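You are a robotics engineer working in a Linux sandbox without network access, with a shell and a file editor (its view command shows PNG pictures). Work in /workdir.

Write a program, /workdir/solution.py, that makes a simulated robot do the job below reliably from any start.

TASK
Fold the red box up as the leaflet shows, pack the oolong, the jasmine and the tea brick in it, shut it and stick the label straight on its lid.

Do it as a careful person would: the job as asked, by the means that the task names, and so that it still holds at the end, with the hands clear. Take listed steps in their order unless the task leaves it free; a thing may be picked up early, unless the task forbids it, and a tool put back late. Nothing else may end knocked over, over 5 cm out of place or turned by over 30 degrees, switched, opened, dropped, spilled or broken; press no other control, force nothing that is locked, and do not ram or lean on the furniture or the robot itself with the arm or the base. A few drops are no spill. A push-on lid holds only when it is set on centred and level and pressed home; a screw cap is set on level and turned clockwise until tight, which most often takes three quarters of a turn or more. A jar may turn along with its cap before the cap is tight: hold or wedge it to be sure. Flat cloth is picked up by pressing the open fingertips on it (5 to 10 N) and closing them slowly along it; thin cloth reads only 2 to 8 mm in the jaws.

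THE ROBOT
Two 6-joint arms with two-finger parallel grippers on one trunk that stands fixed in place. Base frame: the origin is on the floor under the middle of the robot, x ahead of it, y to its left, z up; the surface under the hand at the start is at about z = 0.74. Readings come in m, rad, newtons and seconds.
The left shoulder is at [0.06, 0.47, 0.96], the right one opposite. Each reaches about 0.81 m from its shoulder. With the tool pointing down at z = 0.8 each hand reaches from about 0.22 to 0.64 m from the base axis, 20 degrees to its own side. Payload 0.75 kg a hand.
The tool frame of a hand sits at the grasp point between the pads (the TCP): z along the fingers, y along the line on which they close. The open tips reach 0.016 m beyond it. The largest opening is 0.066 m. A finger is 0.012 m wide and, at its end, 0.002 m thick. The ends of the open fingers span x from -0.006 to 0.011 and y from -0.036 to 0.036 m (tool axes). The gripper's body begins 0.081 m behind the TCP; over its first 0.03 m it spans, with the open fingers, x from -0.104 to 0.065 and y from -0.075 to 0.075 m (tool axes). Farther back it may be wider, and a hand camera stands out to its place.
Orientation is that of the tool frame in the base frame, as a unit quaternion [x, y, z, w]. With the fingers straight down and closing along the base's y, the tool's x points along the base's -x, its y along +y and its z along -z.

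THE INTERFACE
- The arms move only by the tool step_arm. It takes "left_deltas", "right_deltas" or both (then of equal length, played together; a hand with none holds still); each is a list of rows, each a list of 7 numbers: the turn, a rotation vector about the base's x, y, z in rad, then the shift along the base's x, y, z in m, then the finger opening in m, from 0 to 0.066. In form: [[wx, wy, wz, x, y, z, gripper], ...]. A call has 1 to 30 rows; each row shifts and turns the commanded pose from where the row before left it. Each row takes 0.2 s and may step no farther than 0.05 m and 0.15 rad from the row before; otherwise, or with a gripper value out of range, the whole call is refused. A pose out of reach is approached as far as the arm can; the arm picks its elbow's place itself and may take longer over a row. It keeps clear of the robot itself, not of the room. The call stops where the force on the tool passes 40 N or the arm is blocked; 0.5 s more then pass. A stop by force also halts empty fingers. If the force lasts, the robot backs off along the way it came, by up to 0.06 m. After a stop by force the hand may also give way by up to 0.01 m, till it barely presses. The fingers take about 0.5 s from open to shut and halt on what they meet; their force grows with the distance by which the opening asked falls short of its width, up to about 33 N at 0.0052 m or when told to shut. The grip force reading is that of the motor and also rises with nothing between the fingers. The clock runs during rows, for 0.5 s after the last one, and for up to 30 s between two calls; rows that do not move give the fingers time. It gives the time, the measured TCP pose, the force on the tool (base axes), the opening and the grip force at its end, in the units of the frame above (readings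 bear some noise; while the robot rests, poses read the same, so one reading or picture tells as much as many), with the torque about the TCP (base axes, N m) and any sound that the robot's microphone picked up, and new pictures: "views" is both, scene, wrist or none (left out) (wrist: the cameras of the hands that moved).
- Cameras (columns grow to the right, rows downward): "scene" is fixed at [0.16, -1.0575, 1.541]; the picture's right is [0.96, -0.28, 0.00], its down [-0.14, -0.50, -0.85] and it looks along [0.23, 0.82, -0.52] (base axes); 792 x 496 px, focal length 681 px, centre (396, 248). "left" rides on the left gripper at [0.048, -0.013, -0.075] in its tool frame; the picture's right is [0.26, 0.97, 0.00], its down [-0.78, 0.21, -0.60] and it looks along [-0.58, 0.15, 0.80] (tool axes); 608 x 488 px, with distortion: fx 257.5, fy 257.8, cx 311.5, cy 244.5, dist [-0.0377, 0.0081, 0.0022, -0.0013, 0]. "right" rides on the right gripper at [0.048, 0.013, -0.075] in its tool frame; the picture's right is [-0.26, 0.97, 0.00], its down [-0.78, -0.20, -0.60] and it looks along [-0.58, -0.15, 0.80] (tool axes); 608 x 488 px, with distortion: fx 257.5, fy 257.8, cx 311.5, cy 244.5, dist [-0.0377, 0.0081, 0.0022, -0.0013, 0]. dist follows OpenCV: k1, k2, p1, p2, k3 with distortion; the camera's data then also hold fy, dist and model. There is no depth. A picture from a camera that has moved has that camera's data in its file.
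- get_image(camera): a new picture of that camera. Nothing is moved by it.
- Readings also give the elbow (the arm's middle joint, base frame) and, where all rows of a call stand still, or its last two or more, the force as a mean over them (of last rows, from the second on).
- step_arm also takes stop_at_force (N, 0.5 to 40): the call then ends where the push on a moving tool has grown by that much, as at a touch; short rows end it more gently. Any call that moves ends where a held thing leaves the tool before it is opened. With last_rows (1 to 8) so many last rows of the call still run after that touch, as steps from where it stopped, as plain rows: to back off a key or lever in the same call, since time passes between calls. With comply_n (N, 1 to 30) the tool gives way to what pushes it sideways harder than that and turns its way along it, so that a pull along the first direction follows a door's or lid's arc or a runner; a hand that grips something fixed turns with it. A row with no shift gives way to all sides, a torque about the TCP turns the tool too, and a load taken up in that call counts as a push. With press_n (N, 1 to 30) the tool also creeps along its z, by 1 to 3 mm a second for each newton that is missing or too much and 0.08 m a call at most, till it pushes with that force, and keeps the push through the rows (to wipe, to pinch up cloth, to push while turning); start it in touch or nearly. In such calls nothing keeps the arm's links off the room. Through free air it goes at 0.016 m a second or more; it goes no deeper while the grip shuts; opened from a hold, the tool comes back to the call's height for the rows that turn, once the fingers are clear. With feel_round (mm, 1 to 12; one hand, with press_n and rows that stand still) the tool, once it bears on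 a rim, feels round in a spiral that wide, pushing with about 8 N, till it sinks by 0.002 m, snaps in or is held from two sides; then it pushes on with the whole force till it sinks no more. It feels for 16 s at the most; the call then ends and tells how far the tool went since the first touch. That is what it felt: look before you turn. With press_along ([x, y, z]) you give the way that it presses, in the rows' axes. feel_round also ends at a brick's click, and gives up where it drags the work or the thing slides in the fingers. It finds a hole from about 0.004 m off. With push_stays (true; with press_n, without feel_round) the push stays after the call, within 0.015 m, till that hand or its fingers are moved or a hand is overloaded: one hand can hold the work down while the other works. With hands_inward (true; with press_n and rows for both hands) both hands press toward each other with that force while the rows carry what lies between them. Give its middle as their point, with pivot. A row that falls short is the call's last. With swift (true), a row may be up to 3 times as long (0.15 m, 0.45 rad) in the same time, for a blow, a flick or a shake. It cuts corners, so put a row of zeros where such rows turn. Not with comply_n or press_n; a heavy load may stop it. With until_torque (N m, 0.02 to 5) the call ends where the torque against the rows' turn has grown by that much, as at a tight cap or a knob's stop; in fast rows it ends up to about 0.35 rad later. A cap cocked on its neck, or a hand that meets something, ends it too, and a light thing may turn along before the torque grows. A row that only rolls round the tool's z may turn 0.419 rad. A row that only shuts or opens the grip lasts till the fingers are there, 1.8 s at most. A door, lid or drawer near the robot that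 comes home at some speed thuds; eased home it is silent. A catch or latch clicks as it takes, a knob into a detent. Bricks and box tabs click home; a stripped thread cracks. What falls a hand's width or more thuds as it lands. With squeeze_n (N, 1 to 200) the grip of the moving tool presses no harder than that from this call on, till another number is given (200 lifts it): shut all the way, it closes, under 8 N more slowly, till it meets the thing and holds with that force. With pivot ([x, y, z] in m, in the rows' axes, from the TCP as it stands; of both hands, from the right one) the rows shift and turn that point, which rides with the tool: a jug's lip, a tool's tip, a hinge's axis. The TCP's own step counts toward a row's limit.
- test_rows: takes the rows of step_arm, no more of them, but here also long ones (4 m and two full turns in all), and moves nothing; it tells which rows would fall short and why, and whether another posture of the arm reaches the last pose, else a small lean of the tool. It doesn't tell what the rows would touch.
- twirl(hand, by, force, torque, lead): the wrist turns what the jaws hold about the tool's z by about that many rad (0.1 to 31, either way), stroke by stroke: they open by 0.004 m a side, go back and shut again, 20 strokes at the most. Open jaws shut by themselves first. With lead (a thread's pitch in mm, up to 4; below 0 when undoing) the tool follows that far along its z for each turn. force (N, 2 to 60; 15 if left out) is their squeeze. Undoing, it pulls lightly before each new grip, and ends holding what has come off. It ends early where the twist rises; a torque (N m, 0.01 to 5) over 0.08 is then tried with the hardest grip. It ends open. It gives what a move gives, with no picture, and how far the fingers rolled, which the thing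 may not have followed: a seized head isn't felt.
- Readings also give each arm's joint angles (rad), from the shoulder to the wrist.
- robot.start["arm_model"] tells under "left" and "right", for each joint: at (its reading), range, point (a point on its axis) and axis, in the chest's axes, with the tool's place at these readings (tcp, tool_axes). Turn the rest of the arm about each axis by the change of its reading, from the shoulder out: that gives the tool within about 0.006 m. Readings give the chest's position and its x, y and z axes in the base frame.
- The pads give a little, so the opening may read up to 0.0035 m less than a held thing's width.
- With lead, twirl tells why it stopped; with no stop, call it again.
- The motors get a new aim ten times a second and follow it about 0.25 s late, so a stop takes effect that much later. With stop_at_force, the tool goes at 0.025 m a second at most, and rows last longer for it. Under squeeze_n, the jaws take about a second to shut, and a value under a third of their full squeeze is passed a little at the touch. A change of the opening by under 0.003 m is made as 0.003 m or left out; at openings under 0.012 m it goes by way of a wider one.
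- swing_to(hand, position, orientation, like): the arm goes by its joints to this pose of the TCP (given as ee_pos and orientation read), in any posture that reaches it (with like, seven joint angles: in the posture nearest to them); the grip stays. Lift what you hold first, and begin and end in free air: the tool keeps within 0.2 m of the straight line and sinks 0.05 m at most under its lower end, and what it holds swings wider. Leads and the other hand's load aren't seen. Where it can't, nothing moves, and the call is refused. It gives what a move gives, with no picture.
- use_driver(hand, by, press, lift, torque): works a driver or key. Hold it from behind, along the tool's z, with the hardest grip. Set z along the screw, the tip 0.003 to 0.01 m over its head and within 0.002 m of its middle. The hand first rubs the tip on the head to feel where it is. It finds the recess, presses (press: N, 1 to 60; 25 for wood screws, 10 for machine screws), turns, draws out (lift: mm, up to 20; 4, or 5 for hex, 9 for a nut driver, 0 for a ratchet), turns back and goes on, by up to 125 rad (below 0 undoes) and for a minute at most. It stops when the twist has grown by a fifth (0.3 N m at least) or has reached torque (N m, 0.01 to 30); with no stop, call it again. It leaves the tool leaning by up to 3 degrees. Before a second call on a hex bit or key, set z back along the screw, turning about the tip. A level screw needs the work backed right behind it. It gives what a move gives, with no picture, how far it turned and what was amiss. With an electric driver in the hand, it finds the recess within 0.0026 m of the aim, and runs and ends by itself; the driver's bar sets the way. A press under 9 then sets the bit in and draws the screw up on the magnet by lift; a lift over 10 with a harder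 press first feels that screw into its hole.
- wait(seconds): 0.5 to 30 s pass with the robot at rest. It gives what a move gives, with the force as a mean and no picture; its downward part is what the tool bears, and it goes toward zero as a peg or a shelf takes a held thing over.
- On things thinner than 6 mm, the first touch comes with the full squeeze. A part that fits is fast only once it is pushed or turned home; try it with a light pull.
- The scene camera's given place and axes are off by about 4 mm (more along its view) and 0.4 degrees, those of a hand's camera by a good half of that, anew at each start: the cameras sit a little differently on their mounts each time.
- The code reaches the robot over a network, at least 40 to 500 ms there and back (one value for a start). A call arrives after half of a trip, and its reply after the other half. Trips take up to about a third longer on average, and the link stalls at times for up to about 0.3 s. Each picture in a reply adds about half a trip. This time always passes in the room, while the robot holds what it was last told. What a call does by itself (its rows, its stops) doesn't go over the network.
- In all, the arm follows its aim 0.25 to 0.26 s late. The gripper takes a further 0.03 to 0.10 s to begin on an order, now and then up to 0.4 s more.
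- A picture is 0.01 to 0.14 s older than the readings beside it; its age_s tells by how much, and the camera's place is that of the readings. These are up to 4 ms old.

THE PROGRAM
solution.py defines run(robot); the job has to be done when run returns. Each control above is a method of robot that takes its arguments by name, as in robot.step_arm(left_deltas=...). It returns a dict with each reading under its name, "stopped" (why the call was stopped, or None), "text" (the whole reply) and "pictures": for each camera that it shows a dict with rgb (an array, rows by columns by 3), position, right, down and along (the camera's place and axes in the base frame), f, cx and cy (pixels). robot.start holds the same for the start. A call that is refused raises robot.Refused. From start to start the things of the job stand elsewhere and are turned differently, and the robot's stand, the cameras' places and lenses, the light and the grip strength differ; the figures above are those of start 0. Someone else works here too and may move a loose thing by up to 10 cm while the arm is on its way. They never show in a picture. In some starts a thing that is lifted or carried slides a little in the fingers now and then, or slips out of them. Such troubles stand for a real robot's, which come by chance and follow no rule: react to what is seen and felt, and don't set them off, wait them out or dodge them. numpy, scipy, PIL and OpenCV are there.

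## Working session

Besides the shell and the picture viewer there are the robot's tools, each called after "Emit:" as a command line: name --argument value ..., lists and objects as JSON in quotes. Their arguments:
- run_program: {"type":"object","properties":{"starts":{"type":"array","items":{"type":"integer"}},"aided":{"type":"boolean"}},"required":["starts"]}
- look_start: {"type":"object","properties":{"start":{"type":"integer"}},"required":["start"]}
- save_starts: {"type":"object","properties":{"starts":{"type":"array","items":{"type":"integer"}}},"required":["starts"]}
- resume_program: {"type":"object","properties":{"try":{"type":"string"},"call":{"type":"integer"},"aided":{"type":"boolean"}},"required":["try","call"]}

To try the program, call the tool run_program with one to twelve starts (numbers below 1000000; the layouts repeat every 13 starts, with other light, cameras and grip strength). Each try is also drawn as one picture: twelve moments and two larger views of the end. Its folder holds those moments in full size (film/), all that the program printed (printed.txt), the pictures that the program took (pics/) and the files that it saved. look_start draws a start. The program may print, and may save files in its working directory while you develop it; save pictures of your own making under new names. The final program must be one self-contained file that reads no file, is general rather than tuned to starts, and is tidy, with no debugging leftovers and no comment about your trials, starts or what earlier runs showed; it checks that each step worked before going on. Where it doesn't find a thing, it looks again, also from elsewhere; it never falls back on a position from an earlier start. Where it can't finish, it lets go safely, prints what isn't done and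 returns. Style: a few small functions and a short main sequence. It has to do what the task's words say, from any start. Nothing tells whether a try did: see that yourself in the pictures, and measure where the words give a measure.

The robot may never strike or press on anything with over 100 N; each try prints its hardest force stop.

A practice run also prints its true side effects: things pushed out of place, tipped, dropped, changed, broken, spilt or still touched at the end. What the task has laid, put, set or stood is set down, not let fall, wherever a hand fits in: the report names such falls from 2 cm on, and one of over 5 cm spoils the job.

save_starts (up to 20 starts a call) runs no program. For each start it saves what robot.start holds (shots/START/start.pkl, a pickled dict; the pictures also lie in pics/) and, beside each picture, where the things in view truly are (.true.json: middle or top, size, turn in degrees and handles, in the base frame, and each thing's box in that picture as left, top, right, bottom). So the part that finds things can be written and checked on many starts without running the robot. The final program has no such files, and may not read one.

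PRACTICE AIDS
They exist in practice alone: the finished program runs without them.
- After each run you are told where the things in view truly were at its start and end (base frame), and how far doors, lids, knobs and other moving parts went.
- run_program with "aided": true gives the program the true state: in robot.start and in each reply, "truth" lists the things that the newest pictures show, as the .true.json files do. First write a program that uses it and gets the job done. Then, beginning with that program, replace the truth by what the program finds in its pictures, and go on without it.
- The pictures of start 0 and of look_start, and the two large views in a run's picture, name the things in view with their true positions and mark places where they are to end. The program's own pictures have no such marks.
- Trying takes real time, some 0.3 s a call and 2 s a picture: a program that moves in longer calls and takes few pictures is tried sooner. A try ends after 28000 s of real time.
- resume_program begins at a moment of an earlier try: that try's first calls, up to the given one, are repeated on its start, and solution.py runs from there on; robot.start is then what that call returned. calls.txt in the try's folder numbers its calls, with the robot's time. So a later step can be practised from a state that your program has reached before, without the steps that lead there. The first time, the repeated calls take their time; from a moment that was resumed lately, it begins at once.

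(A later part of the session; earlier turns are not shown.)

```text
truly, at the start (base frame, m): red box middle [0.354, 0.047, 0.741], turned -114.0 degrees; oolong middle [0.264, 0.317, 0.758], turned 71.0 degrees; red box inside top [0.358, 0.045, 0.743], turned -114.0 degrees; jasmine middle [0.382, 0.312, 0.758], turned 47.0 degrees; tea brick middle [0.524, 0.263, 0.751], turned 8.0 degrees; label middle [0.46, -0.384, 0.815], turned -61.0 degrees; red box right back ear middle [0.379, -0.086, 0.741], turned to 0.0 degrees (shut 90.0, open 0.0); red box right outer wall middle [0.307, -0.062, 0.741], turned to -0.0 degrees (shut 90.0, open 0.0); red box right wall top middle [0.295, -0.089, 0.741], turned to -0.0 degrees (shut 90.0, open 0.0); red box right inner wall middle [0.284, -0.114, 0.741], turned to 0.0 degrees (shut 90.0, open 0.0); red box right lid wing middle [0.455, -0.107, 0.741], turned to 0.0 degrees (shut 90.0, open 0.0); red box back wall middle [0.425, 0.016, 0.741], turned to -0.0 degrees (shut 90.0, open 0.0); red box right front ear middle [0.24, -0.026, 0.741], turned to -0.0 degrees (shut 90.0, open 0.0); red box lid middle [0.494, -0.014, 0.741], turned to -0.0 degrees (shut 90.0, open 0.0); red box front wall middle [0.284, 0.078, 0.741], turned to 0.0 degrees (shut 90.0, open 0.0); red box left inner wall middle [0.425, 0.208, 0.741], turned to 0.0 degrees (shut 90.0, open 0.0)
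truly, at the end (base frame, m): red box middle [0.524, 0.342, 0.82], turned -144.0 degrees; oolong middle [0.319, 0.455, 0.758], turned 77.0 degrees; red box inside top [0.522, 0.345, 0.822], turned -144.0 degrees; jasmine middle [0.429, 0.56, 0.758], turned 98.0 degrees; label middle [0.46, -0.384, 0.815], turned -61.0 degrees; red box right wall top middle [0.401, 0.287, 0.805], turned to 49.8 degrees (shut 90.0, open 0.0); red box right outer wall middle [0.426, 0.286, 0.817], turned to 42.7 degrees (shut 90.0, open 0.0); red box right back ear middle [0.43, 0.32, 0.833], turned to 90.7 degrees (shut 90.0, open 0.0); red box right inner wall middle [0.401, 0.309, 0.789], turned to 33.8 degrees (shut 90.0, open 0.0); red box right lid wing middle [0.375, 0.373, 0.805], turned to -1.3 degrees (shut 90.0, open 0.0); red box back wall middle [0.494, 0.386, 0.843], turned to 88.0 degrees (shut 90.0, open 0.0); red box lid middle [0.456, 0.432, 0.798], turned to -1.0 degrees (shut 90.0, open 0.0); red box front wall middle [0.529, 0.328, 0.764], turned to 90.1 degrees (shut 90.0, open 0.0); red box tuck flap middle [0.419, 0.477, 0.757], turned to -5.8 degrees (shut 90.0, open 0.0); label feeder middle [0.512, -0.355, 0.777], turned -61.0 degrees; red box left outer wall middle [0.62, 0.412, 0.811], turned to 0.7 degrees (shut 90.0, open 0.0)
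truly, parts that move: red box right back ear turns from 90 (shut) to 0 (open) degrees: 0 at the start, -1.2 to 152.9 on the way, 90.7 at the end; red box right outer wall turns from 90 (shut) to 0 (open) degrees: -0 at the start, -0.3 to 91.6 on the way, 42.7 at the end; red box right wall top turns from 90 (shut) to 0 (open) degrees: -0 at the start, -1.2 to 95.8 on the way, 49.8 at the end; red box right inner wall turns from 90 (shut) to 0 (open) degrees: 0 at the start, -5.5 to 138.3 on the way, 33.8 at the end; red box right lid wing turns from 90 (shut) to 0 (open) degrees: 0 at the start, -1.6 to 0.2 on the way, -1.3 at the end; red box back wall turns from 90 (shut) to 0 (open) degrees: -0 at the start, -0 to 142.8 on the way, 88 at the end; red box right front ear turns from 90 (shut) to 0 (open) degrees: -0 at the start, -9.3 to 159.7 on the way, 95.3 at the end; red box lid turns from 90 (shut) to 0 (open) degrees: -0 at the start, -2.5 to 3.3 on the way, -1 at the end
537 GAVE UP Failed('the right hand cannot make the move from [348. 403. 87

start 95: the program ran to its end; ended at 975 s after 552 calls; force stops 0; side effects: gift box flap is still touched; gift box left inner is still touched; picture: runs/109_start95/film.png
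truly, at the start (base frame, m): red box middle [0.365, 0.028, 0.741], turned -94.0 degrees; oolong middle [0.645, 0.185, 0.758], turned -96.0 degrees; red box inside top [0.369, 0.027, 0.743], turned -94.0 degrees; jasmine middle [0.603, 0.337, 0.758], turned -38.0 degrees; tea brick middle [0.442, 0.259, 0.751], turned 72.0 degrees; label middle [0.486, -0.348, 0.815], turned -104.0 degrees; red box right outer wall middle [0.355, -0.091, 0.741], turned to -0.0 degrees (shut 90.0, open 0.0); red box right wall top middle [0.353, -0.12, 0.741], turned to 0.0 degrees (shut 90.0, open 0.0); red box right front ear middle [0.28, -0.078, 0.741], turned to -0.0 degrees (shut 90.0, open 0.0); red box left inner wall middle [0.378, 0.203, 0.741], turned to 0.0 degrees (shut 90.0, open 0.0); red box right inner wall middle [0.351, -0.148, 0.741], turned to 0.0 degrees (shut 90.0, open 0.0); red box right back ear middle [0.431, -0.09, 0.741], turned to 0.0 degrees (shut 90.0, open 0.0); red box left wall top middle [0.376, 0.175, 0.741], turned to -0.0 degrees (shut 90.0, open 0.0); red box front wall middle [0.288, 0.034, 0.741], turned to 0.0 degrees (shut 90.0, open 0.0); red box left back ear middle [0.449, 0.134, 0.741], turned to 0.0 degrees (shut 90.0, open 0.0); red box left outer wall middle [0.374, 0.146, 0.741], turned to -0.0 degrees (shut 90.0, open 0.0)
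truly, at the end (base frame, m): red box middle [0.38, -0.186, 0.836], turned 144.0 degrees; oolong middle [0.645, 0.185, 0.758], turned -96.0 degrees; jasmine middle [0.603, 0.337, 0.758], turned -38.0 degrees; tea brick middle [0.54, 0.426, 0.751], turned 61.0 degrees; label middle [0.486, -0.348, 0.815], turned -104.0 degrees; red box left inner wall middle [0.336, -0.177, 0.925], turned to 48.5 degrees (shut 90.0, open 0.0); red box left wall top middle [0.348, -0.183, 0.948], turned to 41.9 degrees (shut 90.0, open 0.0); red box left lid wing middle [0.286, -0.212, 0.952], turned to 0.8 degrees (shut 90.0, open 0.0); red box left front ear middle [0.382, -0.162, 0.931], turned to 88.7 degrees (shut 90.0, open 0.0); red box left outer wall middle [0.373, -0.191, 0.938], turned to 76.2 degrees (shut 90.0, open 0.0); red box left back ear middle [0.363, -0.217, 0.927], turned to 88.8 degrees (shut 90.0, open 0.0); red box lid middle [0.27, -0.2, 0.854], turned to 2.3 degrees (shut 90.0, open 0.0); red box front wall middle [0.373, -0.129, 0.845], turned to 89.5 degrees (shut 90.0, open 0.0); red box tuck flap middle [0.205, -0.175, 0.868], turned to 0.0 degrees (shut 90.0, open 0.0); red box back wall middle [0.339, -0.226, 0.838], turned to 90.7 degrees (shut 90.0, open 0.0); red box right wall top middle [0.317, -0.159, 0.758], turned to 92.3 degrees (shut 90.0, open 0.0)
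truly, parts that move: red box right outer wall turns from 90 (shut) to 0 (open) degrees: -0 at the start, -0.3 to 90.9 on the way, 89.5 at the end; red box right wall top turns from 90 (shut) to 0 (open) degrees: 0 at the start, -1 to 95.5 on the way, 92.3 at the end; red box right front ear turns from 90 (shut) to 0 (open) degrees: -0 at the start, -9 to 166 on the way, 89.4 at the end; red box left inner wall turns from 90 (shut) to 0 (open) degrees: 0 at the start, 0 to 138.2 on the way, 48.5 at the end; red box right inner wall turns from 90 (shut) to 0 (open) degrees: 0 at the start, 0 to 138.4 on the way, 86.6 at the end; red box right back ear turns from 90 (shut) to 0 (open) degrees: 0 at the start, -1.2 to 153.9 on the way, 89.4 at the end; red box left wall top turns from 90 (shut) to 0 (open) degrees: -0 at the start, -0 to 95.8 on the way, 41.9 at the end; red box front wall turns from 90 (shut) to 0 (open) degrees: 0 at the start, 0 to 143.8 on the way, 89.5 at the end
549 GAVE UP Failed('the left hand cannot make the move from [356. -88. 870

start 96: the program ran to its end; ended at 1934 s after 1016 calls; force stops 2, the hardest at 40 N; side effects: none; picture: runs/109_start96/film.png
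truly, at the start (base frame, m): red box middle [0.554, -0.016, 0.741], turned 90.0 degrees; oolong middle [0.499, 0.287, 0.758], turned -98.0 degrees; red box inside top [0.55, -0.016, 0.743], turned 90.0 degrees; jasmine middle [0.47, 0.379, 0.758], turned -46.0 degrees; tea brick middle [0.354, 0.27, 0.751], turned 40.0 degrees; label middle [0.411, -0.364, 0.815], turned -83.0 degrees; red box tuck flap middle [0.33, -0.015, 0.741], turned to -0.0 degrees (shut 90.0, open 0.0); red box left lid wing middle [0.401, -0.116, 0.741], turned to 0.0 degrees (shut 90.0, open 0.0); red box lid middle [0.402, -0.016, 0.741], turned to -0.0 degrees (shut 90.0, open 0.0); red box right lid wing middle [0.401, 0.085, 0.741], turned to 0.0 degrees (shut 90.0, open 0.0); red box back wall middle [0.477, -0.016, 0.741], turned to -0.0 degrees (shut 90.0, open 0.0); red box left back ear middle [0.478, -0.128, 0.741], turned to 0.0 degrees (shut 90.0, open 0.0); red box right back ear middle [0.479, 0.096, 0.741], turned to 0.0 degrees (shut 90.0, open 0.0); red box right inner wall middle [0.555, 0.16, 0.741], turned to 0.0 degrees (shut 90.0, open 0.0); red box right wall top middle [0.555, 0.132, 0.741], turned to -0.0 degrees (shut 90.0, open 0.0); red box left outer wall middle [0.554, -0.135, 0.741], turned to -0.0 degrees (shut 90.0, open 0.0)
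truly, at the end (base frame, m): label middle [0.36, 0.006, 0.792], turned -90.0 degrees; red box right wall top middle [0.361, -0.064, 0.792], turned to 91.8 degrees (shut 90.0, open 0.0); red box left wall top middle [0.364, 0.116, 0.792], turned to 93.0 degrees (shut 90.0, open 0.0); red box left outer wall middle [0.364, 0.12, 0.767], turned to 89.5 degrees (shut 90.0, open 0.0); red box right outer wall middle [0.361, -0.067, 0.767], turned to 89.4 degrees (shut 90.0, open 0.0); red box right lid wing middle [0.362, -0.053, 0.772], turned to 98.7 degrees (shut 90.0, open 0.0); red box left lid wing middle [0.365, 0.105, 0.772], turned to 98.1 degrees (shut 90.0, open 0.0); red box right inner wall middle [0.361, -0.06, 0.768], turned to 87.4 degrees (shut 90.0, open 0.0); red box left inner wall middle [0.364, 0.112, 0.767], turned to 86.2 degrees (shut 90.0, open 0.0); red box lid middle [0.363, 0.026, 0.79], turned to 91.5 degrees (shut 90.0, open 0.0); red box front wall middle [0.311, 0.027, 0.767], turned to 89.3 degrees (shut 90.0, open 0.0); red box tuck flap middle [0.314, 0.027, 0.766], turned to 88.0 degrees (shut 90.0, open 0.0); red box back wall middle [0.414, 0.025, 0.767], turned to 91.2 degrees (shut 90.0, open 0.0); label feeder middle [0.471, -0.357, 0.777], turned -83.0 degrees
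truly, parts that move: red box tuck flap turns from 90 (shut) to 0 (open) degrees: -0 at the start, -0 to 120.4 on the way, 88 at the end; red box left lid wing turns from 90 (shut) to 0 (open) degrees: 0 at the start, 0 to 164.5 on the way, 98.1 at the end; red box lid turns from 90 (shut) to 0 (open) degrees: -0 at the start, -1.4 to 91.5 on the way, 91.5 at the end; red box right lid wing turns from 90 (shut) to 0 (open) degrees: 0 at the start, -0.5 to 165.8 on the way, 98.7 at the end; red box back wall turns from 90 (shut) to 0 (open) degrees: -0 at the start, -0.1 to 142.5 on the way, 91.2 at the end; red box left back ear turns from 90 (shut) to 0 (open) degrees: 0 at the start, -23.1 to 157.4 on the way, 89.4 at the end; red box right back ear turns from 90 (shut) to 0 (open) degrees: 0 at the start, -1.7 to 139.8 on the way, 89.4 at the end; red box right inner wall turns from 90 (shut) to 0 (open) degrees: 0 at the start, 0 to 138.7 on the way, 87.4 at the end
1013 DONE

start 97: the program ran to its end; ended at 1508 s after 895 calls; force stops 0; side effects: none; picture: runs/109_start97/film.png
truly, at the start (base frame, m): red box middle [0.486, 0.125, 0.741], turned 113.0 degrees; oolong middle [0.626, 0.215, 0.758], turned -151.0 degrees; red box inside top [0.483, 0.124, 0.743], turned 113.0 degrees; jasmine middle [0.415, 0.274, 0.761], turned -95.0 degrees; tea brick middle [0.704, 0.207, 0.751], turned -73.0 degrees; label middle [0.545, -0.382, 0.815], turned -57.0 degrees; red box right inner wall middle [0.418, 0.288, 0.741], turned to 0.0 degrees (shut 90.0, open 0.0); red box right wall top middle [0.429, 0.262, 0.741], turned to 0.0 degrees (shut 90.0, open 0.0); red box right outer wall middle [0.44, 0.235, 0.741], turned to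 -0.0 degrees (shut 90.0, open 0.0); red box right front ear middle [0.513, 0.258, 0.741], turned to -0.0 degrees (shut 90.0, open 0.0); red box right back ear middle [0.373, 0.2, 0.741], turned to 0.0 degrees (shut 90.0, open 0.0); red box right lid wing middle [0.306, 0.159, 0.741], turned to 0.0 degrees (shut 90.0, open 0.0); red box left lid wing middle [0.384, -0.026, 0.741], turned to 0.0 degrees (shut 90.0, open 0.0); red box front wall middle [0.557, 0.155, 0.741], turned to -0.0 degrees (shut 90.0, open 0.0); red box tuck flap middle [0.279, 0.039, 0.741], turned to -0.0 degrees (shut 90.0, open 0.0); red box back wall middle [0.415, 0.096, 0.741], turned to -0.0 degrees (shut 90.0, open 0.0)
truly, at the end (base frame, m): label middle [0.369, 0.02, 0.792], turned -96.0 degrees; red box right wall top middle [0.365, -0.052, 0.792], turned to 91.4 degrees (shut 90.0, open 0.0); red box left wall top middle [0.387, 0.128, 0.792], turned to 92.0 degrees (shut 90.0, open 0.0); red box right outer wall middle [0.365, -0.055, 0.767], turned to 89.4 degrees (shut 90.0, open 0.0); red box left outer wall middle [0.387, 0.131, 0.767], turned to 89.4 degrees (shut 90.0, open 0.0); red box right lid wing middle [0.367, -0.041, 0.772], turned to 96.8 degrees (shut 90.0, open 0.0); red box right inner wall middle [0.366, -0.048, 0.768], turned to 87.8 degrees (shut 90.0, open 0.0); red box left lid wing middle [0.386, 0.117, 0.772], turned to 98.6 degrees (shut 90.0, open 0.0); red box left inner wall middle [0.386, 0.124, 0.768], turned to 87.2 degrees (shut 90.0, open 0.0); red box lid middle [0.377, 0.038, 0.79], turned to 91.5 degrees (shut 90.0, open 0.0); red box front wall middle [0.325, 0.044, 0.767], turned to 89.3 degrees (shut 90.0, open 0.0); red box tuck flap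 middle [0.328, 0.044, 0.766], turned to 88.0 degrees (shut 90.0, open 0.0); red box back wall middle [0.427, 0.032, 0.767], turned to 91.2 degrees (shut 90.0, open 0.0); label feeder middle [0.596, -0.35, 0.777], turned -57.0 degrees
truly, parts that move: red box right inner wall turns from 90 (shut) to 0 (open) degrees: 0 at the start, 0 to 139.6 on the way, 87.8 at the end; red box right wall top turns from 90 (shut) to 0 (open) degrees: 0 at the start, -0.7 to 95.3 on the way, 91.4 at the end; red box right outer wall turns from 90 (shut) to 0 (open) degrees: -0 at the start, -0.3 to 90.5 on the way, 89.4 at the end; red box right front ear turns from 90 (shut) to 0 (open) degrees: -0 at the start, -9.5 to 166.2 on the way, 89.4 at the end; red box right back ear turns from 90 (shut) to 0 (open) degrees: 0 at the start, -14.9 to 150.9 on the way, 89.4 at the end; red box right lid wing turns from 90 (shut) to 0 (open) degrees: 0 at the start, 0 to 162.9 on the way, 96.8 at the end; red box left lid wing turns from 90 (shut) to 0 (open) degrees: 0 at the start, 0 to 166.2 on the way, 98.6 at the end; red box front wall turns from 90 (shut) to 0 (open) degrees: -0 at the start, -0 to 144.1 on the way, 89.3 at the end
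892 DONE

start 98: the program ran to its end; ended at 1575 s after 950 calls; force stops 0; side effects: none; picture: runs/109_start98/film.png
truly, at the start (base frame, m): red box middle [0.358, -0.025, 0.741], turned -88.0 degrees; oolong middle [0.382, 0.275, 0.758], turned -54.0 degrees; red box inside top [0.362, -0.025, 0.743], turned -88.0 degrees; jasmine middle [0.301, 0.354, 0.758], turned 36.0 degrees; tea brick middle [0.54, 0.345, 0.751], turned 130.0 degrees; label middle [0.579, -0.317, 0.815], turned -82.0 degrees; red box right outer wall middle [0.363, -0.144, 0.741], turned to -0.0 degrees (shut 90.0, open 0.0); red box front wall middle [0.281, -0.029, 0.741], turned to 0.0 degrees (shut 90.0, open 0.0); red box right front ear middle [0.287, -0.141, 0.741], turned to -0.0 degrees (shut 90.0, open 0.0); red box right wall top middle [0.364, -0.173, 0.741], turned to -0.0 degrees (shut 90.0, open 0.0); red box back wall middle [0.435, -0.022, 0.741], turned to -0.0 degrees (shut 90.0, open 0.0); red box right back ear middle [0.438, -0.134, 0.741], turned to 0.0 degrees (shut 90.0, open 0.0); red box right inner wall middle [0.365, -0.201, 0.741], turned to 0.0 degrees (shut 90.0, open 0.0); red box left outer wall middle [0.353, 0.094, 0.741], turned to -0.0 degrees (shut 90.0, open 0.0); red box left front ear middle [0.278, 0.084, 0.741], turned to -0.0 degrees (shut 90.0, open 0.0); red box right lid wing middle [0.515, -0.119, 0.741], turned to 0.0 degrees (shut 90.0, open 0.0)
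truly, at the end (base frame, m): label middle [0.356, 0.007, 0.792], turned -96.0 degrees; red box right wall top middle [0.348, -0.065, 0.792], turned to 93.5 degrees (shut 90.0, open 0.0); red box left wall top middle [0.367, 0.114, 0.792], turned to 92.4 degrees (shut 90.0, open 0.0); red box right outer wall middle [0.348, -0.069, 0.767], turned to 89.5 degrees (shut 90.0, open 0.0); red box right lid wing middle [0.35, -0.054, 0.772], turned to 98.4 degrees (shut 90.0, open 0.0); red box right inner wall middle [0.348, -0.061, 0.767], turned to 85.7 degrees (shut 90.0, open 0.0); red box left outer wall middle [0.367, 0.118, 0.767], turned to 89.5 degrees (shut 90.0, open 0.0); red box left lid wing middle [0.366, 0.103, 0.772], turned to 98.3 degrees (shut 90.0, open 0.0); red box left inner wall middle [0.366, 0.11, 0.768], turned to 86.8 degrees (shut 90.0, open 0.0); red box lid middle [0.358, 0.024, 0.79], turned to 91.5 degrees (shut 90.0, open 0.0); red box front wall middle [0.306, 0.03, 0.767], turned to 89.3 degrees (shut 90.0, open 0.0); red box tuck flap middle [0.309, 0.029, 0.766], turned to 88.0 degrees (shut 90.0, open 0.0); red box back wall middle [0.408, 0.019, 0.767], turned to 91.2 degrees (shut 90.0, open 0.0); label feeder middle [0.638, -0.309, 0.777], turned -82.0 degrees
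truly, parts that move: red box right outer wall turns from 90 (shut) to 0 (open) degrees: -0 at the start, -0.3 to 90.8 on the way, 89.5 at the end; red box front wall turns from 90 (shut) to 0 (open) degrees: 0 at the start, 0 to 143.8 on the way, 89.3 at the end; red box right front ear turns from 90 (shut) to 0 (open) degrees: -0 at the start, -9 to 145.6 on the way, 89.4 at the end; red box right wall top turns from 90 (shut) to 0 (open) degrees: -0 at the start, -0.3 to 95.5 on the way, 93.5 at the end; red box back wall turns from 90 (shut) to 0 (open) degrees: -0 at the start, -0.1 to 142.8 on the way, 91.2 at the end; red box right back ear turns from 90 (shut) to 0 (open) degrees: 0 at the start, -1.2 to 154.6 on the way, 89.4 at the end; red box right inner wall turns from 90 (shut) to 0 (open) degrees: 0 at the start, 0 to 107.8 on the way, 85.7 at the end; red box left outer wall turns from 90 (shut) to 0 (open) degrees: -0 at the start, -0.3 to 90.9 on the way, 89.5 at the end
947 DONE

start 99: the program ran to its end; ended at 135 s after 81 calls; force stops 0; side effects: none; picture: runs/109_start99/film.png
truly, at the start (base frame, m): red box middle [0.363, -0.003, 0.741], turned -110.0 degrees; oolong middle [0.508, 0.218, 0.758], turned 58.0 degrees; red box inside top [0.366, -0.004, 0.743], turned -110.0 degrees; jasmine middle [0.321, 0.251, 0.758], turned -99.0 degrees; tea brick middle [0.6, 0.332, 0.751], turned -95.0 degrees; label middle [0.375, -0.329, 0.815], turned -101.0 degrees; red box left inner wall middle [0.424, 0.162, 0.741], turned to 0.0 degrees (shut 90.0, open 0.0); red box left wall top middle [0.414, 0.136, 0.741], turned to -0.0 degrees (shut 90.0, open 0.0); red box left front ear middle [0.331, 0.129, 0.741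], turned to -0.0 degrees (shut 90.0, open 0.0); red box left outer wall middle [0.404, 0.109, 0.741], turned to -0.0 degrees (shut 90.0, open 0.0); red box right front ear middle [0.253, -0.081, 0.741], turned to -0.0 degrees (shut 90.0, open 0.0); red box right outer wall middle [0.321, -0.114, 0.741], turned to -0.0 degrees (shut 90.0, open 0.0); red box right wall top middle [0.311, -0.141, 0.741], turned to -0.0 degrees (shut 90.0, open 0.0); red box front wall middle [0.291, 0.024, 0.741], turned to 0.0 degrees (shut 90.0, open 0.0); red box right inner wall middle [0.301, -0.167, 0.741], turned to 0.0 degrees (shut 90.0, open 0.0); red box left back ear middle [0.473, 0.076, 0.741], turned to 0.0 degrees (shut 90.0, open 0.0)
truly, at the end (base frame, m): red box middle [0.363, -0.003, 0.741], turned -110.0 degrees; red box inside top [0.366, -0.004, 0.743], turned -110.0 degrees; jasmine middle [0.321, 0.251, 0.758], turned -99.0 degrees; tea brick middle [0.6, 0.332, 0.751], turned -95.0 degrees; label middle [0.375, -0.329, 0.815], turned -101.0 degrees; label feeder middle [0.434, -0.341, 0.777], turned -101.0 degrees; red box right inner wall middle [0.301, -0.167, 0.741], turned to 0.0 degrees (shut 90.0, open 0.0)
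truly, parts that move: red box left inner wall turns from 90 (shut) to 0 (open) degrees: 0 at the start, 0 to 0 on the way, 0 at the end; red box left wall top turns from 90 (shut) to 0 (open) degrees: -0 at the start, -0 to -0 on the way, -0 at the end; red box left front ear turns from 90 (shut) to 0 (open) degrees: -0 at the start, -0 to -0 on the way, -0 at the end; red box left outer wall turns from 90 (shut) to 0 (open) degrees: -0 at the start, -0 to -0 on the way, -0 at the end; red box right front ear turns from 90 (shut) to 0 (open) degrees: -0 at the start, -0 to -0 on the way, -0 at the end; red box right outer wall turns from 90 (shut) to 0 (open) degrees: -0 at the start, -0 to -0 on the way, -0 at the end; red box right wall top turns from 90 (shut) to 0 (open) degrees: -0 at the start, -0 to -0 on the way, -0 at the end; red box front wall turns from 90 (shut) to 0 (open) degrees: 0 at the start, 0 to 0 on the way, 0 at the end
78 GAVE UP Failed('not found: jasmine') ['persist:1367', 'survey:756']
```

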